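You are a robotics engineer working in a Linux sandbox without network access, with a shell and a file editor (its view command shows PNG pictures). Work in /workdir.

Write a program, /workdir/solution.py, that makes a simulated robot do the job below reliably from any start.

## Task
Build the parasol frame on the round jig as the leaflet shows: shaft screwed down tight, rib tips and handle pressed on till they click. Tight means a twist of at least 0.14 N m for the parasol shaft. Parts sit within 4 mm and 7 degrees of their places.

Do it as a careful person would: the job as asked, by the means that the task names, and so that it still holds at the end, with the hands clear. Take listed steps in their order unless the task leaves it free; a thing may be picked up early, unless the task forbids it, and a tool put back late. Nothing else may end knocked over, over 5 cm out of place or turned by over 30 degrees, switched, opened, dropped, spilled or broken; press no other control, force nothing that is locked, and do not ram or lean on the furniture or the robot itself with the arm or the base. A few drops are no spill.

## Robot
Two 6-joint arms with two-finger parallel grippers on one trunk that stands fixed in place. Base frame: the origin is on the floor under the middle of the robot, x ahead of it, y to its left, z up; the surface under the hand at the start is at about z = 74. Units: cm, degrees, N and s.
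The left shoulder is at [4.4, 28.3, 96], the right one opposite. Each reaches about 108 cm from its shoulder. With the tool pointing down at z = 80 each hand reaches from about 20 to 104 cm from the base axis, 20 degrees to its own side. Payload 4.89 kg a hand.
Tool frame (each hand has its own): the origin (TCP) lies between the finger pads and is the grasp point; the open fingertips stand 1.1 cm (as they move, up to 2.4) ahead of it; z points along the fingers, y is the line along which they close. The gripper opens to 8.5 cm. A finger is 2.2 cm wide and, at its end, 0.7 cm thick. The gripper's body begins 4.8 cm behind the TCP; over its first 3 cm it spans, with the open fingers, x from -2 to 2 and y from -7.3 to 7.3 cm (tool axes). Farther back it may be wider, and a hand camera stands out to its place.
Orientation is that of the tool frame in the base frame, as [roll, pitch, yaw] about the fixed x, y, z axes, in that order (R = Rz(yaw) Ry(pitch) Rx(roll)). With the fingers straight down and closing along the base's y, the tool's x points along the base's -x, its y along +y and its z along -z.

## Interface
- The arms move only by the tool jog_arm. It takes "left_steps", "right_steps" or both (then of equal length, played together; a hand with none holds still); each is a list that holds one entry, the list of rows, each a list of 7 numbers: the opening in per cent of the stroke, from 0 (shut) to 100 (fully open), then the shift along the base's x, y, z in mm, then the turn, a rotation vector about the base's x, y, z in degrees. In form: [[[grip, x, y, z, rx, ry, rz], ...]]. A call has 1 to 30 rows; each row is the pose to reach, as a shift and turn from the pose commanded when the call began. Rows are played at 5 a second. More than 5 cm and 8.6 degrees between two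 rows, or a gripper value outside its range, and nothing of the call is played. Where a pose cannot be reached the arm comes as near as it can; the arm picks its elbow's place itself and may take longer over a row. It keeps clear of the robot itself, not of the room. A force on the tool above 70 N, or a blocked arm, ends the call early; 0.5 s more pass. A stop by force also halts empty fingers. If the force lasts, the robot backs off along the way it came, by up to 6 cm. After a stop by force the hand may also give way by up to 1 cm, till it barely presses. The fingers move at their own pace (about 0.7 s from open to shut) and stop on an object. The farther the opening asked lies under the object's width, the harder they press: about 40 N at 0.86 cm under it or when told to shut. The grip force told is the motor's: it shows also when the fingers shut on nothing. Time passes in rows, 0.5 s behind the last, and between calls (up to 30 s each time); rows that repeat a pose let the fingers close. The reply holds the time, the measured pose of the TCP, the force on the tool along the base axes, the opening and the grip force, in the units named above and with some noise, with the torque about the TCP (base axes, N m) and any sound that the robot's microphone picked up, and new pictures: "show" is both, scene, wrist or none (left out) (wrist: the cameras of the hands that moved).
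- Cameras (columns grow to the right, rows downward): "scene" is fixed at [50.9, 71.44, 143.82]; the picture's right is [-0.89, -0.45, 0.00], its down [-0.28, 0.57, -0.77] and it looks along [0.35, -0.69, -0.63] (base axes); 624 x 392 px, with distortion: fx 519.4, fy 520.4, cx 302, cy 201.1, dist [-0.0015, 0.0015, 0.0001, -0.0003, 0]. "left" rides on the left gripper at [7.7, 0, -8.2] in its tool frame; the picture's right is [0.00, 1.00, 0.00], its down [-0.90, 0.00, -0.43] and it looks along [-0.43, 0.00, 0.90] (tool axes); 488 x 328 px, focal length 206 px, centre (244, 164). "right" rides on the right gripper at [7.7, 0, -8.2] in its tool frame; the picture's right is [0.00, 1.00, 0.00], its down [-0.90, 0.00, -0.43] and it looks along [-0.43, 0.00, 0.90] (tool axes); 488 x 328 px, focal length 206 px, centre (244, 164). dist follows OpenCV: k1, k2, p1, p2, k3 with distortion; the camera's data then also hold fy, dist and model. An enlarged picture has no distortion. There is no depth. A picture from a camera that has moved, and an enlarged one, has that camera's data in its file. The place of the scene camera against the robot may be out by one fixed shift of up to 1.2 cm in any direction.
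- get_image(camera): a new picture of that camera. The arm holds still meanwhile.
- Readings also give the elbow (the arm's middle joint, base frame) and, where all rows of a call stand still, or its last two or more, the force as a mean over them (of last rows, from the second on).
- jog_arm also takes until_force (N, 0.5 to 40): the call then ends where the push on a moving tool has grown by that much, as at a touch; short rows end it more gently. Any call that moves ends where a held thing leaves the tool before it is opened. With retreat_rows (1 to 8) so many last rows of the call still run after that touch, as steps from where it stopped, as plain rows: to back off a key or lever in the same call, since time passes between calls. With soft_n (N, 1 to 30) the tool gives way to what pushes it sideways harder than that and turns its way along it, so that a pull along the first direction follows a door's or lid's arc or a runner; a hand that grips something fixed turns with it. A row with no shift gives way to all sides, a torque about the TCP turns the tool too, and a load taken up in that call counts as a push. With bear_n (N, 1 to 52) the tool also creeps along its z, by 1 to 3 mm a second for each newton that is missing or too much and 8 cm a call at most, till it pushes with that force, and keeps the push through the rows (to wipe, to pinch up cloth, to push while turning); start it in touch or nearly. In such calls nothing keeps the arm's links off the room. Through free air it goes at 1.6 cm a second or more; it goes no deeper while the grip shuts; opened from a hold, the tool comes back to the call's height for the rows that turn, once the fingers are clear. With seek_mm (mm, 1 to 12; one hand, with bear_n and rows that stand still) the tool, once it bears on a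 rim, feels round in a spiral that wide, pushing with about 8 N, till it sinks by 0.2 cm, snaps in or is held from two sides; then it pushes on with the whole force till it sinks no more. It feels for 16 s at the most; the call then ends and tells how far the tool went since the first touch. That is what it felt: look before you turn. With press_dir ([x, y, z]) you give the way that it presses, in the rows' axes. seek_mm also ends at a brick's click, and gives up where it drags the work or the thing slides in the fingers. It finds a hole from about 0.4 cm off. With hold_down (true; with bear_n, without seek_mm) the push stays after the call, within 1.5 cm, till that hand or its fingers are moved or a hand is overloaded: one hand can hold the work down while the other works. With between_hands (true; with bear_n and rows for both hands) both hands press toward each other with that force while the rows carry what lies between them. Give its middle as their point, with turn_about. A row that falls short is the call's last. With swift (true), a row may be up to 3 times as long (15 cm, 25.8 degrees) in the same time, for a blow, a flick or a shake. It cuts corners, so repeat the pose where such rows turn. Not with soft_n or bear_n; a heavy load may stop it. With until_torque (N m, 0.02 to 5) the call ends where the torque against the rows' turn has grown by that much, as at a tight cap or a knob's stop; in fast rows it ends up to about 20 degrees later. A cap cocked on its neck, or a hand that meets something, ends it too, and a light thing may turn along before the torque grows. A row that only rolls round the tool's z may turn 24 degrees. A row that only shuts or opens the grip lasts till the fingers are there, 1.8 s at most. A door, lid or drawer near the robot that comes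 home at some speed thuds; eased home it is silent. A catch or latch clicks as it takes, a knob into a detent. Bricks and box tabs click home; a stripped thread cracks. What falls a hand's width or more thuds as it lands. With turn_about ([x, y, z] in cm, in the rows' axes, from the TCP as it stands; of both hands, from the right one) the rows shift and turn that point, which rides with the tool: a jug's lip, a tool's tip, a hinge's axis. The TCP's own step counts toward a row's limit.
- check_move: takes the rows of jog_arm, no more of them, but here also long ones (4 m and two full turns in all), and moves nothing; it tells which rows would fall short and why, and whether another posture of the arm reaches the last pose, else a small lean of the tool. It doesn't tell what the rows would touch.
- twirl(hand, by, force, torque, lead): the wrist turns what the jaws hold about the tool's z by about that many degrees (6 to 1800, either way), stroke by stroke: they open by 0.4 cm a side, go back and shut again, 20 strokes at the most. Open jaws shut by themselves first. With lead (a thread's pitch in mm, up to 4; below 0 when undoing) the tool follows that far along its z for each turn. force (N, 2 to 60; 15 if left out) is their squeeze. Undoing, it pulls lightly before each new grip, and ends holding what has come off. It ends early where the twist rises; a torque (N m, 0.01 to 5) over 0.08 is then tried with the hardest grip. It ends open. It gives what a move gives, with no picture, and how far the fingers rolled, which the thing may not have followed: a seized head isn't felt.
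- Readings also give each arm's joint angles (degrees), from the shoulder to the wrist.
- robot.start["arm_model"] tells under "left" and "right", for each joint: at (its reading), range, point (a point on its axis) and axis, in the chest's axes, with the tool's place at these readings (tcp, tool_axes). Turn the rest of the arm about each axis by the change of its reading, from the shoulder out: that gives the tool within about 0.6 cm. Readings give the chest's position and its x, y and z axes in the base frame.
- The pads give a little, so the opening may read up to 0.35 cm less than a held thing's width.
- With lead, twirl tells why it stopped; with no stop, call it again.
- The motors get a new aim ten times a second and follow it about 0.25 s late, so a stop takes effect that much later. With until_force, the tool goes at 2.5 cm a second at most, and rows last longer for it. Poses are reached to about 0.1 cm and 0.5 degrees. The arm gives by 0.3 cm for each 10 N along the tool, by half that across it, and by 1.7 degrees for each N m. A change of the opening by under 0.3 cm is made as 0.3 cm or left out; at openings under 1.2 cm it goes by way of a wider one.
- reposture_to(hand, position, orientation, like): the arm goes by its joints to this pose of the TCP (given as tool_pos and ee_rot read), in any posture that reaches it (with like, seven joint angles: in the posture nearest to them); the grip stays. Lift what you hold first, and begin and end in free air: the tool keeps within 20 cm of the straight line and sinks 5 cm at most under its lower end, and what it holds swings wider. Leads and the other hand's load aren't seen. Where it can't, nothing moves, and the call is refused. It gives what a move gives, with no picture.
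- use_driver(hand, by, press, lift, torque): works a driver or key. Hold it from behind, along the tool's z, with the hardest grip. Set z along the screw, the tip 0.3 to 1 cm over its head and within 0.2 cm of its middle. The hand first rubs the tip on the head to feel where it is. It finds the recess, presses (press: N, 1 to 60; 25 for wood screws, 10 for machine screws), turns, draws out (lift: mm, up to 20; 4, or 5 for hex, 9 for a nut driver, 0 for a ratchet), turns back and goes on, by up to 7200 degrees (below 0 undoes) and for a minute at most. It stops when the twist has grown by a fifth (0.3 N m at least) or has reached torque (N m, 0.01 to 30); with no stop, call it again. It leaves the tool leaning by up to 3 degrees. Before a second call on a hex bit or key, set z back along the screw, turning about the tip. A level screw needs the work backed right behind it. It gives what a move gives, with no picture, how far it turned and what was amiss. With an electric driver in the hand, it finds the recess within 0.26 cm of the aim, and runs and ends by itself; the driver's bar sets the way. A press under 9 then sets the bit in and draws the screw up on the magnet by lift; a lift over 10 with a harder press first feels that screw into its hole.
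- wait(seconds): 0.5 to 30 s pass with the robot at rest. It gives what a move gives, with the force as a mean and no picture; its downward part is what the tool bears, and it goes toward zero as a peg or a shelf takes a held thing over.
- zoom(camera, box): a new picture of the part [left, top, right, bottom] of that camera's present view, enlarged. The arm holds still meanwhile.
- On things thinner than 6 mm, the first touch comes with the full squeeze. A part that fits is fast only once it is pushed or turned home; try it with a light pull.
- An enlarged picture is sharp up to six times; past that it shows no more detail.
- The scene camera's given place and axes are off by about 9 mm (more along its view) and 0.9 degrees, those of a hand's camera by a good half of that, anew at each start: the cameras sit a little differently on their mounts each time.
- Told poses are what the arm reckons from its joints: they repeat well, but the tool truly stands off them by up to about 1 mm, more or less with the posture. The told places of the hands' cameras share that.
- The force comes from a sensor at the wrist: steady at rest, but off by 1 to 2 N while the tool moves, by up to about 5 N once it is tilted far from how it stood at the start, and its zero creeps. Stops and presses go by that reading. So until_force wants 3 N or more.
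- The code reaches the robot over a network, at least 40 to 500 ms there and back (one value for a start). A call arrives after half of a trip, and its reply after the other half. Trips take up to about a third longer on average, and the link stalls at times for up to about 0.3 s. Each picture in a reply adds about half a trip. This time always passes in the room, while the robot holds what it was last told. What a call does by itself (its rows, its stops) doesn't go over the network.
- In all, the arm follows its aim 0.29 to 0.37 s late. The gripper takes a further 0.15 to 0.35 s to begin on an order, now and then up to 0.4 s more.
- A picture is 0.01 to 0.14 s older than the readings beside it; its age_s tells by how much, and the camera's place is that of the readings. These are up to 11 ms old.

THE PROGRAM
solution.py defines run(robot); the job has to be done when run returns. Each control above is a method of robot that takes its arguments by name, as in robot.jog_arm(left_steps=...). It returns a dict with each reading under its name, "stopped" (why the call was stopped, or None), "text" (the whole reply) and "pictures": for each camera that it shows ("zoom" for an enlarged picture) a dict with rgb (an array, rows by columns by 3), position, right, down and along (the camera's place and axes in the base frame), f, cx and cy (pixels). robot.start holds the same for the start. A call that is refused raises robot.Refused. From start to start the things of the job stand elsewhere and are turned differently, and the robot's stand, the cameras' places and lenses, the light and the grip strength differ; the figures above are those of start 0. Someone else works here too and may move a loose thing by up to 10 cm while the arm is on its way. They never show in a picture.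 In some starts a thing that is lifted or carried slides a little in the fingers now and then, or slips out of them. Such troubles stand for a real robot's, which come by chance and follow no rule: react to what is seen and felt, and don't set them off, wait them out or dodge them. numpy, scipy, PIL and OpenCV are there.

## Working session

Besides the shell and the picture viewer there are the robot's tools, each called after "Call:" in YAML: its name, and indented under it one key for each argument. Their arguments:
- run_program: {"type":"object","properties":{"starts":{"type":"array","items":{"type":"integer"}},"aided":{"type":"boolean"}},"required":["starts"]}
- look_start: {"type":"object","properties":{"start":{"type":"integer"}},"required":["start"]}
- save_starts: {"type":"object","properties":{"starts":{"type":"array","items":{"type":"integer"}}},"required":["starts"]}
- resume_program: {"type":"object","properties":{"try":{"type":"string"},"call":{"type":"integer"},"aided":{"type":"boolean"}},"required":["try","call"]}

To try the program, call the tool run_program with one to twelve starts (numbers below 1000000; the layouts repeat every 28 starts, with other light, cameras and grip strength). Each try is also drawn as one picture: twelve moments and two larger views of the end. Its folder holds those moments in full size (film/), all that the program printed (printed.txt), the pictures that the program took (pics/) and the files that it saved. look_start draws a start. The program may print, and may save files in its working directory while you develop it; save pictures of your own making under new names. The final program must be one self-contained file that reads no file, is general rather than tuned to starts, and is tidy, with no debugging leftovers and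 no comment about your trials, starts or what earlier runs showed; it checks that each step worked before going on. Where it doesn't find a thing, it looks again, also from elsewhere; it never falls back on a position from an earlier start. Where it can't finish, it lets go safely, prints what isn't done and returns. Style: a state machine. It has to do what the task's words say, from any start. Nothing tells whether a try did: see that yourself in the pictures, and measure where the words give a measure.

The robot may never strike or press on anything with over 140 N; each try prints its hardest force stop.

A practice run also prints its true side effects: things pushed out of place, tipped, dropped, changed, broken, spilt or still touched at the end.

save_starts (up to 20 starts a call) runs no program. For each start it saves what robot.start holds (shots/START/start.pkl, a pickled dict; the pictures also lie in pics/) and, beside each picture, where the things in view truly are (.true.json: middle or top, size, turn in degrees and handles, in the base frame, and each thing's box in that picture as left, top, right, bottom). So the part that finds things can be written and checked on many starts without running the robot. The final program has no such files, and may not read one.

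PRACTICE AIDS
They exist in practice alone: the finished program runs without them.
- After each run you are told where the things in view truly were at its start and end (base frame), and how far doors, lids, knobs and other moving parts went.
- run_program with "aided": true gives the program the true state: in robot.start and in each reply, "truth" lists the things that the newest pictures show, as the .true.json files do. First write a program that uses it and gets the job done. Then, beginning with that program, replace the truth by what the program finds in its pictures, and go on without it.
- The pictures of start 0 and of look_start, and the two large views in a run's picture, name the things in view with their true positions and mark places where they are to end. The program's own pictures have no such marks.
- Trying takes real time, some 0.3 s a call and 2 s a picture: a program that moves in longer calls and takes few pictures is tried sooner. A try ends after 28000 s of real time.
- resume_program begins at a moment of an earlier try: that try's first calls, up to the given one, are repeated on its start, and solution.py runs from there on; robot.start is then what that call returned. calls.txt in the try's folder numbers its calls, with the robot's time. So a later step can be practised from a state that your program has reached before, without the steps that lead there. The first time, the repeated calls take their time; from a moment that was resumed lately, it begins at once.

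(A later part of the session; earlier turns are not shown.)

```bash
cd /workdir && cat src/g_motion.py
```

```text
# ---------------------------------------------------------------- moving the arms

TRAVEL_MARGIN = 2.2
ARM_MARGIN = 3.0
PASSING_MARGIN = 0.8
VIEW_DIRECTIONS = (turn(Z, np.arange(0, 360, 15)) @ turn(Y, 180 - np.array([6, 20, 33, 46, 58, 70, 82]))[:, None]).reshape(-1, 4, 4)
VIEW_ROLLS = turn(Z, np.arange(0, 360, 30))
ATTITUDES = (VIEW_DIRECTIONS[:, None] @ VIEW_ROLLS).reshape(-1, 4, 4)


class Arm:
    """One arm with its gripper; `load` is the thing it holds and `hold` that thing's pose in the tool frame.

    While the other arm works it waits at `home`, or at the pose `offer` if it holds its load out to be taken.
    """

    def __init__(self, cell, side):
        self.cell, self.side, self.sign = cell, side, 1 if side == "right" else -1
        self.opening = min(self.width, STROKE)
        self.load = self.hold = self.station = self.offer = None
        self.home = shift(42, -30 * self.sign, 106) @ DOWN
        self.lens = Lens()
        self.first_view = View(cell.readings["pictures"][side], self.lens, self.solids)
        self.camera = inv(self.pose) @ self.first_view.told

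    def reading(self, name):
        return np.array(self.cell.readings[f"{self.side}_{name}"], float)

    @property
    def pose(self):
        return frame(self.reading("tool_pos"), Rotation.from_euler("xyz", self.reading("ee_rot"), True).as_matrix())

    @property
    def joints(self):
        return np.delete(self.reading("joint angles"), 2)

    @property
    def width(self):
        return float(self.reading("gripper_width"))

    @property
    def force(self):
        return self.reading("wrist_force")

    @property
    def gripping(self):
        return self.width > self.opening + 0.1 and self.reading("grip_force") > 5

    @property
    def other(self):
        return self.cell.left if self is self.cell.right else self.cell.right

    @property
    def solids(self):
        return moved(self.pose, hand_solids(self.width)) + [capsule(*link) for link in forward(self.sign, self.joints)[1]]

    @property
    def waiting(self):
        return self.home if self.offer is None else self.offer

    @property
    def margin(self):
        return ARM_MARGIN if self.offer is None else PASSING_MARGIN

    @property
    def parked(self):
        """The room that the arm takes up while it waits."""
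        links = forward(self.sign, inverse(self.sign, self.waiting))[1]
        hand = hand_solids(STROKE if self.offer is None else self.width)
        return grown(moved(self.waiting, hand) + [capsule(*link) for link in links], self.margin)

    def clearance(self, joints, solids, width, cargo=None):
        """Smallest distance of arm, hand and cargo (balls in the tool frame) from the solids, for each posture."""
        pose, links = forward(self.sign, joints)
        hand = hand_balls(round(width, 1))
        hand = hand if cargo is None else np.vstack([hand, cargo])
        centres = [apply(pose, hand[:, :3])] + [np.linspace(a, b, 7, axis=-2) for a, b, _ in links]
        radii = np.concatenate([hand[:, 3]] + [np.full(7, radius + 1) for *_, radius in links])
        return gaps(solids, np.concatenate(centres, -2), radii).min(-1)

    def room(self, joints, solids):
        if self.load is None:
            return self.clearance(joints, solids, self.opening)
        return self.clearance(joints, solids, self.width, carried(self.load.kind, self.hold))

    def jog(self, poses, start=None, **options):
        """Plays poses as rows; returns why the call stopped early, or None."""
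        offsets, turns = difference(np.asarray(poses), self.pose if start is None else start)
        rows = np.column_stack([np.full(len(offsets), 100 * self.opening / STROKE), 10 * offsets, turns])
        return self.cell.call("jog_arm", **{f"{self.side}_steps": [rows.tolist()]}, **options)["stopped"]

    def grip(self, opening):
        self.opening = float(np.clip(opening, 0, STROKE))
        self.jog([self.pose] * 3)

    def line(self, target, step=1.5, rest=2, **options):
        """Goes straight to a pose at `step` cm a row, and stays there for `rest` rows."""
        start = self.pose
        offset, rotation = difference(target, start)
        count = int(np.clip(np.ceil(max(norm(offset) / step, norm(rotation) / 6)), 1, 30 - rest))
        shares = np.minimum(np.arange(1, count + rest + 1) / count, 1)
        return self.jog([about(origin(start), twist(share * np.r_[offset, rotation])) @ start for share in shares],
                        **options)

    def settle(self, target):
        """Takes out what is left of the distance to a pose in free air."""
        for _ in range(3):
            offset, rotation = difference(target, self.pose)
            if norm(offset) < 0.08 and norm(rotation) < 0.5:
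                return
            self.line(target)

    def play(self, poses):
        """Goes through any number of poses, a row for each, and comes to rest at the last."""
        poses = [self.pose, *poses, poses[-1], poses[-1]]
        for first in range(1, len(poses), 30):
            stopped = self.jog(poses[first:first + 30], poses[first - 1])
            if stopped:
                raise Trouble(f"the {self.side} arm stopped on its way: {stopped}")

    def sweep(self, goal):
        """Turns the joints evenly to a posture, easing in and out."""
        path = np.linspace(self.joints, goal, 120)
        poses = forward(self.sign, path)[0]
        offsets, turns = difference(poses[1:], poses[:-1])
        effort = np.maximum.reduce([norm(offsets, axis=1) / 4.2, norm(turns, axis=1) / 7.5,
                                    np.abs(np.diff(path, axis=0)).max(1) / 9 + 1e-6])
        effort = np.r_[0, np.cumsum(effort)]
        speeds = np.r_[0.4, np.ones(int(np.ceil(effort[-1]))), 0.6, 0.25]
        shares = np.interp(np.cumsum(speeds) / speeds.sum() * effort[-1], effort, np.linspace(0, 1, 120))
        self.play(forward(self.sign, path[0] + np.outer(shares, goal - path[0]))[0])

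    def detours(self, ends):
        """Postures above, behind, beside and between two postures."""
        random = self.cell.random
        poses = [self.home]
        for end in forward(self.sign, ends)[0]:
            homeward = unit((origin(self.home) - origin(end)) * [1, 1, 0])
            poses += [frame(up * Z + back * homeward) @ end for up in (0, 2.5, 5, 9, 15, 24) for back in (0, 5, 12, 24)][1:]
            poses += [end @ shift(z=-back) for back in (5, 12)]
            poses += [about(origin(end), twist(random.normal([0, 0, 6, 0, 0, 0], [5, 5, 4, 12, 12, 12]))) @ end for _ in range(30)]
        postures = inverse(self.sign, np.array(poses))
        postures = postures[np.isfinite(postures[:, 0])]
        a, b = random.choice(postures, (2, 120))
        return np.vstack([postures, a + (b - a) * (0.7 * random.random((120, 1)) + 0.3 * random.random(a.shape))])

    def drop(self, joints):
        """How far a held part would fall from each posture."""
        if self.load is None:
            return np.zeros(len(joints))
        near, far = self.cell.table
        middle = apply(forward(self.sign, joints)[0] @ self.hold, self.load.kind.middle)
        return middle[:, 2] - near[2] * ((middle[:, 0] > near[0] + 1) & (middle[:, 1] < far[1] - 1))

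    def route(self, goal, margin=TRAVEL_MARGIN):
        """Postures that lead to the goal clear of everything known, by a roadmap that is checked lazily.

        A held part is kept low over the table.
        """
        solids = self.cell.obstacles(self)
        nodes = np.array([self.joints, goal])
        room = self.room(nodes, solids)
        if room[1] < -0.3:
            return None
        detours = self.detours(nodes)
        spare = self.room(detours, solids)
        nodes, room = np.vstack([nodes, detours[spare > margin]]), np.r_[room, spare[spare > margin]]
        lengths, drops = norm((nodes[:, None] - nodes) * JOINT_LEVER, axis=-1), self.drop(nodes)
        costs = 12 + lengths * (1 + (drops[:, None] + drops) / 16)
        checked = set()
        while len(checked) < 500:
            before, way = dijkstra(costs, indices=0, return_predecessors=True)[1], [1]
            if before[1] < 0:
                break
            while way[0] != 0:
                way.insert(0, before[way[0]])
            unchecked = [edge for edge in zip(way, way[1:]) if edge not in checked]
            if not unchecked:
                return nodes[way[1:]]
            for i, j in unchecked:
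                shares = np.linspace(0, 1, int(lengths[i, j] / 1.3) + 5)
                path = nodes[i] + np.outer(shares, nodes[j] - nodes[i])
                gain = margin * lengths[i, j] / 30 * shares
                need = np.minimum(np.minimum(room[i] + gain, room[j] + gain[::-1]) - 0.15, margin)
                if (self.room(path, solids) > need).all():
                    costs[i, j] = max(costs[i, j], 12 + lengths[i, j] * (0.6 + self.drop(path).mean() / 8))
                else:
                    costs[i, j] = 0
                    costs[i] *= 1.1
                    costs[:, j] *= 1.1
                checked.add((i, j))
        return self.route(goal, margin / 2) if margin > 0.6 else None

    def follow(self, way):
        for posture in way:
            if np.abs(posture - self.joints).max() > 0.5:
                self.sweep(posture)

    def travel(self, target):
        goal = inverse(self.sign, target)
        way = self.route(goal) if np.isfinite(goal[0]) else None
        if way is None:
            self.cell.mishaps.append(target)
            raise Trouble(f"the {self.side} arm has no free way to {origin(target).round()}")
        self.follow(way)

    def park(self):
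        """Goes to the waiting pose; if the other arm is in the way, that goes first."""
        if not within(self.pose, self.waiting, 0.5, 2):
            if self.route(inverse(self.sign, self.waiting)) is None:
                self.other.travel(self.other.waiting)
            self.travel(self.waiting)

    def picture(self, points=None):
        """A new view from where the hand is, enlarged to show just the points if any are given."""
        if points is None:
            return View(self.cell.call("get_image", camera=self.side)["pictures"][self.side], self.lens, self.solids + self.other.solids)
        first = self.first_view
        size = np.array(first.raw.shape[1::-1])
        pixels = np.clip(first.pixels(apply(first.told @ inv(self.pose @ self.camera), points)), 0, size)
        half = size / 2 * np.clip(((np.ptp(pixels, axis=0) * 1.2 + 24) / size).max(), 1 / 6, 1)
        middle = np.clip((pixels.min(0) + pixels.max(0)) / 2, half, size - half)
        box = np.rint([*(middle - half), *(middle + half)]).astype(int).tolist()
        picture = self.cell.call("zoom", camera=self.side, box=box)["pictures"]["zoom"]
        return View(picture, self.lens, self.solids + self.other.solids)

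    def face(self, target, distances, wish, aim=(-14, 0, 0)):
        """Brings the camera to where it faces a point; `wish` gives the cost of camera poses [place, roll].

        The camera is turned by `aim` from there, so that the point shows clear of the fingers.
        """
        places = np.concatenate([frame(target) @ VIEW_DIRECTIONS @ shift(z=-distance) for distance in distances])
        cameras = places[:, None] @ VIEW_ROLLS @ twist(np.r_[0.0, 0, 0, aim])
        tools = cameras @ inv(self.camera)
        joints = inverse(self.sign, tools)
        costs = wish(cameras) + strain(joints) / 3 + np.nan_to_num(norm((joints - self.joints) * JOINT_LEVER, axis=-1)) / 90
        order = np.argsort(costs, axis=None)[:min(np.isfinite(costs).sum(), 2400)]
        solids, failures = self.cell.obstacles(self), 0
        for batch in np.array_split(order, 40):
            clear = batch[self.room(joints.reshape(-1, 6)[batch], solids) > TRAVEL_MARGIN] if len(batch) else []
            if len(clear) and failures < 3:
                way = self.route(joints.reshape(-1, 6)[clear[0]])
                if way is not None:
                    return self.follow(way)
                failures += 1
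        raise Trouble(f"the {self.side} camera finds no place to look from")

    def watch(self, points, solids, avoid):
        """An enlarged view of points from a new place, where the solids hide few of them and not along what to avoid."""
        def wish(cameras):
            rays = origin(cameras[:, :1]) - points.mean(0)
            covered = hidden(solids, origin(cameras[:, :1]), points + 0.3 * unit(rays)).mean(1, keepdims=True)
            return (7 * covered + 2.5 * ((unit(rays) @ np.transpose(avoid)) ** 2).sum(-1) + norm(rays, axis=-1) / 25
                    + 1.2 * (norm(origin(cameras) - origin(self.pose @ self.camera), axis=-1) < 11))

        self.face(points.mean(0), (22, 29, 38, 50), wish)
        return self.picture(points)


class Cell:
    """The robot with its latest readings, and what is known of the things round it."""

    def __init__(self, robot):
        self.robot, self.readings = robot, dict(robot.start)
        self.left, self.right = self.arms = Arm(self, "left"), Arm(self, "right")
        self.table, self.furniture, self.things = None, [], []
        self.clicks, self.mishaps = 0, []
        self.random = np.random.default_rng(0)

    def call(self, control, **arguments):
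        reply = getattr(self.robot, control)(**arguments)
        self.readings.update(reply)
        self.clicks += any(sound in str(reply.get("heard")) for sound in ("snap", "click"))
        for arm in self.arms:
            if arm.load:
                arm.load.pose = arm.pose @ arm.hold
        return reply

    @property
    def holder(self):
        return next((arm for arm in self.arms if arm.load and arm.offer is None), None)

    def scenery(self, *without):
        return self.furniture + [solid for thing in self.things if thing not in without for solid in thing.solids]

    def obstacles(self, arm, *without):
        return self.scenery(arm.load, *without) + grown(arm.other.solids, arm.other.margin)
```

```bash
cd /workdir && cat src/i_planning.py
```

```text
# ---------------------------------------------------------------- choosing grips and stopovers

PLAY = 0.9
LIFT = 3.5
APPROACH = 4.2
HANDLING_COST = 2.5
PASSING_WAY = 0.3 * Z


class Grasp(NamedTuple):
    """The tool's pose in the part's frame."""
    pose: np.ndarray
    station: Station
    cost: float


class Place(NamedTuple):
    """Where a part can stay and the way it leaves from there; `owner` is the part that lies there, or the seat."""
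    pose: np.ndarray
    way_out: np.ndarray = LIFT * Z
    owner: object = None
    cost: float = 0.0


class Leg(NamedTuple):
    """One arm takes a part from `start` to `end`, the places' poses being spun to suit the grasp."""
    arm: Arm
    grasp: Grasp
    start: Place
    end: Place


def grasp_pose(station, tilt, aside=0.0, depth=1.2):
    """The station lies `aside` from the pads' middle line and `depth` behind their ends."""
    return station.pose @ turn(Y, tilt) @ DOWN @ shift(-aside, 0, depth - fingertip(station.width))


@lru_cache(maxsize=None)
def grasps(kind):
    """All grasps in which only the pads touch the part."""
    found = []
    for station in kind.stations:
        hand = balls(hand_solids(station.width)[4:])
        for tilt, (aside, depth, cost) in itertools.product(station.tilts, station.pad_points):
            pose = grasp_pose(station, tilt, aside, depth)
            if gaps(kind.solids, apply(pose, hand[:, :3]), hand[:, 3]).min() > 0.4:
                found.append(Grasp(pose, station, station.cost + cost))
    return found


def stopovers(cell, kind, count=10):
    """Places on the bare table, well apart, where a part can be set down and taken anew."""
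    near, far = cell.table
    spots = lattice(near + [6, 14, 0], far - [22, 14, 0], near[2], 2.0).reshape(-1, 3)
    loads = [arm.load for arm in cell.arms]
    room = gaps([solid for thing in cell.things if thing not in loads for solid in thing.solids], spots + 0.5 * Z, 0, cap=15)
    costs = np.where(room > kind.radius + 2.5, np.maximum(8 - room, 0) / 5 + norm(spots - (near + far) / 2, axis=1) / 40, np.inf)
    places = []
    while count and np.isfinite(costs.min()):
        spot, count = spots[costs.argmin()], count - 1
        places += [Place(frame(spot) @ rest, cost=costs.min()) for rest in kind.rests(kind.leanings[0], ROUND)]
        places += [Place(frame(spot) @ rest, cost=costs.min() + 0.5) for leaning in kind.leanings[1:]
                   for rest in kind.rests(leaning, 2 * ROUND)]
        costs[norm(spots - spot, axis=1) < 9] = np.inf
    return places


class Planner:
    """Finds the cheapest chain of grasps and places that brings a part to a goal.

    Each way for an arm to hold the part at a place links that place with that arm's grasp. The links that matter
    are checked for clearance till the cheapest chain has none left unchecked.
    """

    def __init__(self, cell, kind, starts, between, goals):
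        self.cell, self.places, self.holder = cell, starts + between + goals, cell.holder
        self.grasps = list(grasps(kind))
        self.part = starts[0].owner if len(starts) == 1 else None
        if self.holder:
            self.part = self.holder.load
            self.grasps.append(Grasp(inv(self.holder.hold), self.holder.station, 0.0))
        index = np.arange(len(self.places))
        self.at_start, self.at_goal = (np.where(mask, 0, np.inf) for mask in (index < len(starts), index >= len(index) - len(goals)))
        self.in_hand = np.full(2 * len(self.grasps), np.inf)
        if self.holder:
            self.in_hand[cell.arms.index(self.holder) - 2] = 0
        self.poses = np.reshape([place.pose for place in self.places], (-1, 1, 4, 4)) @ kind.spins
        self.grips, self.widths, self.fees = map(np.array, zip(*((g.pose, g.station.width, g.cost) for g in self.grasps)))
        links = [self.links(place, side) for place in index for side, arm in enumerate(cell.arms) if arm.offer is None]
        self.hand, self.place, self.spin, self.costs = map(np.concatenate, zip(*links, np.zeros((4, 0), int)))
        self.cost, self.first_leg = self.solve()

    def links(self, place, side):
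        """The links of one place and one arm whose hand is above the table and within reach."""
        x, y, z, height = (self.poses[place, :, 2] @ self.grips).transpose(2, 0, 1)
        widths = self.widths[:, None]
        lowest = height + np.minimum(z * fingertip(widths) - 1.1 * np.abs(x) - (widths / 2 + 1) * np.abs(y), -9 * z - 4)
        grasp, spin = np.nonzero((lowest > self.cell.table[0][2] - 0.05) & (z < 0.4))
        tools = self.poses[place, spin] @ self.grips[grasp]
        costs = strain(inverse(self.cell.arms[side].sign, tools)) + (lean(tools) / 50) ** 2 + 2 * np.abs(tools[:, 2, 1])
        costs += HANDLING_COST + (self.fees[grasp] + self.places[place].cost) / 2
        for mishap in self.cell.mishaps:
            costs += 3 * (np.abs(tools - mishap)[:, :3] < [0.2, 0.2, 0.2, APPROACH + 1]).all((1, 2))
        keep = np.isfinite(costs)
        return 2 * grasp[keep] + side, np.full(keep.sum(), place), spin[keep], costs[keep]

    def spread(self, at_place, in_hand):
        """Cheapest costs from those given to every place and every arm's grasp."""
        at_place, in_hand = at_place.copy(), in_hand.copy()
        for _ in range(4):
            np.minimum.at(in_hand, self.hand, at_place[self.place] + self.costs)
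            np.minimum.at(at_place, self.place, in_hand[self.hand] + self.costs)
        return at_place, in_hand

    def check(self, links):
        """Adds the cost of coming and going to links; infinite where there is no room for it."""
        groups = {}
        for link in links:
            owner = self.places[self.place[link]].owner
            key = self.hand[link] % 2, self.widths[self.hand[link] // 2], owner if isinstance(owner, Thing) else None
            groups.setdefault(key, []).append(link)
        for (side, width, part), group in groups.items():
            arm = self.cell.arms[side]
            tools = self.poses[self.place[group], self.spin[group]] @ self.grips[self.hand[group] // 2]
            ways = np.array([self.places[place].way_out for place in self.place[group]])
            joints = inverse(arm.sign, np.stack([tools, tools @ shift(z=-APPROACH / 3), tools @ shift(z=-APPROACH),
                                                 frame(ways / 2) @ tools, frame(ways) @ tools]))
            room = np.where(np.ptp(joints, axis=0).max(1) < 50, 1.0, 0.0)
            solids = self.cell.scenery(part, self.part) + arm.other.parked
            for postures in joints:
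                if (free := room > 0).any():
                    room[free] = np.minimum(room[free], arm.clearance(postures[free], solids, width + PLAY))
            extra = np.maximum(1.2 - 2 * room, 0) + np.nan_to_num(strain(joints).max(0)) - strain(joints[0])
            self.costs[group] += np.where(room > 0, extra, np.inf)

    def solve(self):
        """The cost of the cheapest chain and its first leg."""
        checked, batch = np.zeros(len(self.costs), bool), 60
        while True:
            to_place, to_hand = self.spread(self.at_start, self.in_hand)
            from_place, from_hand = self.spread(self.at_goal, np.full(len(self.in_hand), np.inf))
            through = self.costs + np.minimum(to_place[self.place] + from_hand[self.hand], to_hand[self.hand] + from_place[self.place])
            if not np.isfinite(through).any():
                return np.inf, None
            unchecked = np.flatnonzero(~checked & np.isfinite(through))
            if not (through[unchecked] < through.min() + 1e-6).any():
                break
            unchecked = unchecked[np.argsort(through[unchecked])]
            at_ends = np.isfinite(np.minimum(self.at_start, self.at_goal))[self.place[unchecked]]
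            links = np.union1d(unchecked[:batch], unchecked[at_ends][:batch])
            self.check(links)
            checked[links], batch = True, min(batch * 3 // 2, 1000)
        take = None if self.holder else np.argmin(self.at_start[self.place] + self.costs + from_hand[self.hand])
        hand = self.in_hand.argmin() if self.holder else self.hand[take]
        give = np.argmin(np.where(self.hand == hand, self.costs + from_place[self.place], np.inf))
        start = None if self.holder else self.spun(take)
        return through.min(), Leg(self.cell.arms[hand % 2], self.grasps[hand // 2], start, self.spun(give))

    def spun(self, link):
        return self.places[self.place[link]]._replace(pose=self.poses[self.place[link], self.spin[link]])


def hardest_pair(cell, kind, starts, goals):
    """Shares out like parts among their seats, and tells the start and the goal that are the hardest to join."""
    costs = np.array([[min(Planner(cell, kind, [start], [], [goal]).cost, 50) for goal in goals] for start in starts])
    row, column = max(zip(*linear_sum_assignment(costs)), key=lambda pair: costs[pair])
    return starts[row], goals[column]


def plan_offer(arm, centre, goals):
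    """Sets where an arm holds out its rib near a centre, so that the other arm can take it, and on to a goal if possible."""
    tools = frame(centre) @ ATTITUDES @ frame(-apply(arm.hold, RIB.middle))
    joints = inverse(arm.sign, tools)
    costs = (strain(joints) + angle_between(tools[:, :3, 2], arm.sign * Y - 1.5 * Z) / 20
             + angle_between((tools @ arm.hold)[:, :3, 2], arm.sign * Y + 1.5 * Z) / 20)
    order = np.argsort(costs + arm.cell.random.random(len(costs)))[:min(np.isfinite(costs).sum(), 80)]
    best = np.inf, None
    for i in order[arm.room(joints[order], arm.cell.scenery(arm.load) + arm.other.parked) > TRAVEL_MARGIN][:25]:
        arm.offer = tools[i]
        start = Place(tools[i] @ arm.hold, PASSING_WAY, arm.load)
        planner = Planner(arm.cell, RIB, [start], [], goals + [start._replace(cost=40)])
        if planner.cost + costs[i] / 2 < best[0]:
            best = planner.cost + costs[i] / 2, tools[i]
    arm.offer = best[1]
    if arm.offer is None:
        raise Trouble("the rib cannot be passed to the other hand")
```

```bash
cd /workdir && cat src/j_handling.py
```

```text
# ---------------------------------------------------------------- handling parts

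TOUCH = 4.0
THREAD_LEAD = 0.11
SEATED_TWIST = 0.08
NEEDED_TWIST = 0.14
AIMED_TWIST = 0.28
FRAME_LIFT = 2.6
LEAFLET_SHIFT = 2.8
NUDGE = 3.0


@dataclass(eq=False)
class Seat:
    """Where a part belongs: at `offset` in the frame of the part in the `base` seat.

    It meets the base `entry` before it is home, and a light push brings it to within `short` of home.
    A part that clicks is then pushed with `push` at the most. One that catches is tried again at places that lie
    `spacing` apart, and turned either way in steps of `swivel`.
    """
    kind: Kind
    base: object = None
    offset: np.ndarray = None
    entry: float = 0.0
    short: float = 0.0
    push: float = 0.0
    spacing: float = 0.08
    swivel: float = 0.0
    part: Thing = None

    @property
    def pose(self):
        return self.base.part.pose @ self.offset

    @property
    def axis(self):
        return self.pose[:3, 2]

    @property
    def place(self):
        return Place(self.pose, (self.entry + 0.7) * self.axis, self)

    def trial(self, attempt, round_number):
        """The pose to aim for at an attempt; each round of attempts goes farther aside."""
        aside = spiral(attempt and attempt + 6 * (round_number % 3), self.spacing)
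        return self.pose @ frame(aside) @ turn(Z, self.swivel * ((attempt + 1) // 2) * (-1) ** attempt)

    def height(self, pose):
        return (origin(pose) - origin(self.pose)) @ self.axis

    def guides(self, pose):
        """Whether a part in this pose is in the seat, if only part of the way."""
        return norm(origin(inv(self.pose) @ pose)[:2]) < 0.7 and -0.35 < self.height(pose) < self.entry

    def holds(self, pose, clicked):
        """Whether a part in this pose is home."""
        allowed = 0.35 + self.short if not self.push else 0.35 if clicked else self.short / 2
        return self.guides(pose) and self.height(pose) < allowed and angle_between(pose[:3, 2], self.axis) < 7


def close_up(thing, centre, radius):
    """Some points of a thing, drawn in to within `radius` of a centre."""
    offsets = apply(thing.pose, thing.kind.points[::max(len(thing.kind.points) // 25, 1)]) - centre
    return centre + unit(offsets) * np.minimum(norm(offsets, axis=1, keepdims=True), radius)


def spiral(count, spacing):
    """The count-th of evenly spread points round the origin of the x-y plane."""
    return origin(turn(Z, 137.5 * count) @ shift(spacing * np.sqrt(count)))


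def reach_in(arm, target):
    if arm.line(target, step=0.45, until_force=2 * TOUCH):
        raise Trouble(f"the {arm.side} hand met something before it was in place")
    arm.settle(target)


def take(arm, part, grasp, target):
    """Grips a part with the tool at `target`. Close above a surface, the fingers go down to it first."""
    width = grasp.station.width
    pads = balls(moved(target, hand_solids(width)[:2]))
    gap = gaps(arm.cell.scenery(part), pads[:, :3] - 0.45 * Z, pads[:, 3]).min() + 0.45
    if gap < 0.42:
        reach_in(arm, shift(z=0.45 - gap) @ target)
        arm.line(shift(z=-0.4 - gap) @ target, step=0.07, until_force=TOUCH)
        growth = fingertip(width) - fingertip(width + PLAY)
        if growth > 0.05:
            arm.line(arm.pose @ shift(z=-growth))
    else:
        reach_in(arm, target)
    arm.grip(width - grasp.station.squeeze)
    if not (arm.gripping and -0.5 < arm.width - width < 0.25):
        found = arm.width
        arm.grip(width + PLAY)
        raise Trouble(f"the fingers closed to {found:.2f} cm on the {part.kind.name}, which is {width} cm wide")
    offset, rotation = difference(inv(arm.pose) @ target, frame())
    arm.load, arm.station = part, grasp.station
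    arm.hold = frame(offset * [1, 0, 1]) @ turn(Y, rotation[1]) @ inv(grasp.pose)


def check_hold(arm):
    if not arm.gripping:
        raise Trouble(f"the {arm.load.kind.name} has left the fingers")


def draw_out(arm, way):
    stopped = arm.line(frame(way) @ arm.pose, step=0.5, until_force=5 * TOUCH)
    check_hold(arm)
    if stopped:
        name = arm.load.kind.name
        let_go(arm)
        raise Trouble(f"the {name} does not come free")


def let_go(arm):
    """Opens the fingers and draws them back."""
    arm.load = arm.offer = None
    arm.grip(max(arm.width, arm.station.width) + PLAY)
    arm.line(arm.pose @ shift(z=-APPROACH), step=0.9)


def measure_hold(arm, views, marks=(), trust=0.04):
    """Finds how the part sits in the fingers and how the marks stand. A hold that has not changed gains by `trust`."""
    part, pivot = arm.load, arm.pose @ shift(z=1.5)

    def fit(pose, slack=SLID, credit=0.0, others=()):
        guesses = [Guess(part.kind, pose, slack, pivot, arm.cell.scenery(part))]
        guesses += [Guess(mark.kind, mark.pose, mark.kind.wobble, mark.pose, arm.cell.scenery(mark)) for mark in others]
        refine(guesses, views, 0.5, drift=0.1)
        return guesses[0].rating + credit - angle_between(pose[:3, 2], part.pose[:3, 2]) / 2500, guesses

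    fits = [fit(part.pose, HELD_FAST, trust, marks), fit(part.pose, SLID, 0, marks)]
    poses = [part.pose @ about(part.kind.middle, turn(X, angle)) @ lookalike
             for angle in (0, 180) for lookalike in (frame(), *part.kind.lookalikes)]
    if fits[1][1][0].support < 0.7:
        poses += [pivot @ shift(x, 0, z) @ turn(Y, pitch) @ inv(pivot) @ part.pose
                  for x, z in ((0, 0), (-0.9, 0), (0.9, 0), (0, 0.9)) for pitch in (-32, -20, -10, 0, 10, 20, 32)]
    fits.append(fit(max(map(fit, poses), key=itemgetter(0))[1][0].pose, SLID, -0.03, marks))
    held, *guesses = max(fits, key=itemgetter(0))[1]
    if held.support < 0.42:
        raise Trouble(f"the {part.kind.name} is not seen in the fingers")
    arm.hold = inv(arm.pose) @ part.kind.spun_like(held.pose, part.pose)
    for mark, guess in zip(marks, guesses):
        if mark.kind is not JIG and guess.support > 0.4:
            mark.pose = guess.pose
    part.pose = arm.pose @ arm.hold


def feel_in(arm, seat, target):
    """Leads the held part into its seat, for which the tool is at `target`; tells whether it went in."""
    for height in sorted({max(seat.entry - 1.5, 0), 0.8 * (seat.entry > 4), 0}, reverse=True):
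        if arm.line(frame((height - 0.3) * seat.axis) @ target, step=0.12, until_force=TOUCH + 1):
            break
    check_hold(arm)
    return seat.height(arm.load.pose) < max(seat.short + 0.35, min(seat.entry / 3, 0.8))


def press_home(arm, seat):
    """Pushes the held part on, a little at a time, till it has clicked and bears on its seat."""
    start, rest = arm.pose, arm.force
    push = depth = 0.0
    while push < (3 * TOUCH if arm.cell.clicks else seat.push) and depth < seat.short + 0.9:
        if arm.line(frame(-(depth + 0.15) * seat.axis) @ start):
            break
        push, depth = (arm.force - rest) @ seat.axis, (origin(start) - origin(arm.pose)) @ seat.axis
    for _ in range(3):
        if (push := (arm.force - rest) @ seat.axis) > TOUCH:
            arm.line(frame(0.018 * push * seat.axis) @ arm.pose)


def back_off(arm):
    """Draws the hand a little away from whatever it is close to."""
    solids = arm.cell.obstacles(arm)
    if arm.room(arm.joints[None], solids)[0] > 0.6:
        return
    back = -arm.pose[:3, 2]
    poses = frame(np.multiply.outer([1, 2, 3], unit(np.array([back, back + Z, Z])))) @ arm.pose
    joints = inverse(arm.sign, poses)
    rooms = [arm.room(way, solids).sum() if np.isfinite(way).all() else -np.inf for way in joints.swapaxes(0, 1)]
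    arm.line(poses[-1, np.argmax(rooms)], step=0.45, until_force=3 * TOUCH)


def plan_shove(arm, thing, point, way, distance):
    """The cost and the first and last tool pose of the best stroke that slides a thing along a way.

    The fingertips start just before a point of the thing, with their lowest corner at its height.
    """
    tips = apply(ATTITUDES, corners((-1.1, 1.1), (-0.9, 0.9), [0]))
    offsets = tips[..., 2].min(1, keepdims=True) * Z + ((tips @ way).max(1, keepdims=True) + 0.7) * way
    tools = frame(point - offsets) @ ATTITUDES @ shift(z=-fingertip(0))
    poses = [tools @ shift(z=-APPROACH)] + [frame(share * (distance + 0.7) * way) @ tools for share in (0, 0.5, 1)]
    joints = inverse(arm.sign, np.array(poses))
    costs = strain(joints).max(0) + np.abs(lean(tools) - 30) / 20 + np.abs(tools[:, :3, 1] @ way) - tools[:, :3, 2] @ way
    order = np.argsort(costs)[:min(np.isfinite(costs).sum(), 600)]
    solids = arm.cell.scenery(thing) + arm.other.parked
    for postures, more in zip(joints, (thing.solids, thing.solids, [], [])):
        if len(order):
            order = order[arm.clearance(postures[order], solids + more, 0) > 0.1]
    for i in order[:10]:
        lengths = np.arange(0, 2, 0.1)
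        touching = arm.clearance(inverse(arm.sign, frame(np.outer(lengths, way)) @ tools[i]), thing.solids, 0) < 0
        last = frame((lengths[touching.argmax()] + distance) * way) @ tools[i]
        if touching.any() and strain(inverse(arm.sign, last)) < 6:
            return costs[i], tools[i], last
    return np.inf, None, None


def shove(cell, thing, strokes, distance, force):
    """Slides a thing with shut fingers, by the first of the strokes (point, way) that a hand can make, if any."""
    for point, way in strokes:
        plans = [(*plan_shove(arm, thing, point, way, distance), arm) for arm in cell.arms]
        cost, first, last, arm = min(plans, key=itemgetter(0))
        if np.isfinite(cost):
            arm.other.park()
            arm.opening = 0
            arm.travel(first @ shift(z=-APPROACH))
            reach_in(arm, first)
            arm.line(last, step=0.25, until_force=force)
            arm.line(first)
            arm.line(first @ shift(z=-APPROACH))
            thing.pose = frame(distance * way) @ thing.pose
            return True
    return False


def push_back(cell, leaflet):
    """Slides the leaflet backward, with the fingertips low on its middle."""
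    strokes = [(apply(leaflet.pose @ SHEET, [0, 0, height]), leaflet.pose[:3, 0]) for height in (2, 5.5)]
    return shove(cell, leaflet, strokes, LEAFLET_SHIFT, 4 * TOUCH)


def push_free(cell, part):
    """Slides a part a little toward where there is more room to take it."""
    body, solids, rated = carried(part.kind, part.pose), cell.scenery(part), []
    bottom = apply(part.pose, part.kind.points)[:, 2].min()
    for way, (*centre, radius) in zip(ring(1, 0, 60), cell.random.choice(body[body[:, 3] > 0], 60)):
        path = body[:, :3] + 0.3 * Z + np.multiply.outer([0.5, 1], NUDGE * way)[:, None]
        blocked, goal = -gaps(solids, path, body[:, 3], cap=0).min(), part.middle + NUDGE * way
        room = gaps(solids, goal + np.outer([4, 8], Z), 0, cap=8).sum()
        point = np.append((centre - radius * way)[:2], max(bottom + 0.17, centre[2] - 0.5))
        if goal[0] > cell.table[0][0] + 4:
            rated.append((8 * blocked + 2 * way[0] - room + norm(centre - part.middle) / 4, point, way))
    return shove(cell, part, [stroke for _, *stroke in sorted(rated, key=itemgetter(0))], NUDGE, 1.5 * TOUCH)


def begin_stroke(cell, shaft, station, least, span, lift=0.0):
    """Puts an open hand round a station of the shaft where it can turn it farthest clockwise, up to `span`.

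    Returns the arm and the tool poses of that stroke.
    """
    angles, best = np.arange(360, -360, -6), (-np.inf, None, None)
    for arm, tilt in itertools.product(cell.arms, range(-70, 71, 10)):
        grasp = grasp_pose(station, tilt)
        body = balls(moved(grasp, hand_solids(station.width)[4:]))
        if gaps(SHAFT.solids, body[:, :3], body[:, 3]).min() < 0.7:
            continue
        tools = shaft.pose @ turn(Z, angles) @ grasp
        joints = inverse(arm.sign, np.stack([tools, tools @ shift(z=-APPROACH), shift(z=lift) @ tools]))
        costs = strain(joints).max(0)
        good = costs < 5
        if good.any():
            good[good] = arm.clearance(joints[:2, good], cell.scenery(shaft), station.width + 2 * PLAY).min(0) > 0.3
        good[1:] &= np.abs(np.diff(joints[0], axis=0)).max(1) < 14
        for first in np.flatnonzero(good):
            count = np.argmin(np.r_[good[first:first + span // 6 + 1], False])
            merit = 50 * count / span - costs[first:first + count].mean() - abs(tilt) / 60
            if 6 * count > least and merit > best[0]:
                best = merit, arm, tools[first:first + count]
    if best[1] is None:
        raise Trouble("no hand has room to turn the shaft")
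    _, arm, tools = best
    arm.other.park()
    arm.opening, arm.station = station.width + 2 * PLAY, station
    arm.travel(tools[0] @ shift(z=-APPROACH))
    reach_in(arm, tools[0])
    return arm, tools


def twist_felt(arm, shaft):
    """The torque on the tool about the shaft's axis, in N m."""
    return (arm.reading("moment") + np.cross(origin(arm.pose) - origin(shaft.pose), arm.force) / 100) @ shaft.pose[:3, 2]


def run_down(cell, shaft):
    """Screws the shaft down by its rod, which slips in the fingers before the thread can come to harm."""
    arm, tools = begin_stroke(cell, shaft, SHAFT.stations[-1], 30, 200)
    turns = (len(tools) - 1) / 60
    for _ in range(int(9 / turns)):
        arm.grip(0)
        arm.play(frame(np.outer(np.linspace(0, -THREAD_LEAD * turns, len(tools)), Z)) @ tools)
        loaded = twist_felt(arm, shaft)
        arm.grip(arm.station.width + 2 * PLAY)
        if loaded - twist_felt(arm, shaft) > SEATED_TWIST:
            return let_go(arm)
        arm.play(tools[::-1])
    raise Trouble("the shaft turns without seating")


def tighten(cell, shaft):
    """Turns the shaft on by its nut, in small steps; returns the twist that it took."""
    arm, tools = begin_stroke(cell, shaft, Station(shift(z=2.8), 2.0), 30, 60)
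    felt = 0.0
    for _ in range(8):
        rest = twist_felt(arm, shaft)
        arm.grip(0)
        for angle in np.arange(3, 6 * len(tools) - 5, 3):
            arm.line(about(origin(shaft.pose), turn(shaft.pose[:3, 2], -angle)) @ tools[0])
            if twist_felt(arm, shaft) - rest > AIMED_TWIST:
                break
        loaded = twist_felt(arm, shaft)
        arm.grip(arm.station.width + 2 * PLAY)
        felt = loaded - twist_felt(arm, shaft)
        if felt > (NEEDED_TWIST + AIMED_TWIST) / 2:
            break
        arm.play(tools[angle // 6::-1])
    let_go(arm)
    return felt


def turn_frame(cell, shaft, things):
    """Lifts the frame by its shaft and sets it back one fork farther clockwise; the poses of `things` turn along."""
    arm, tools = begin_stroke(cell, shaft, Station(shift(z=9.2), 1.0), 60, 60, FRAME_LIFT)
    up = shift(z=FRAME_LIFT)
    arm.grip(0)
    arm.line(up @ tools[0], step=0.3)
    arm.play(up @ tools.repeat(2, axis=0))
    for thing in things:
        thing.pose = about(things[0].middle, turn(Z, -60)) @ thing.pose
    for attempt in range(15):
        target = frame(spiral(attempt, 0.08)) @ tools[-1]
        arm.settle(up @ target)
        arm.line(shift(z=-0.3) @ target, step=0.12, until_force=TOUCH + 2)
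        if origin(arm.pose)[2] < origin(target)[2] + 0.7:
            return let_go(arm)
    raise Trouble("the frame does not go back into the jig")
```

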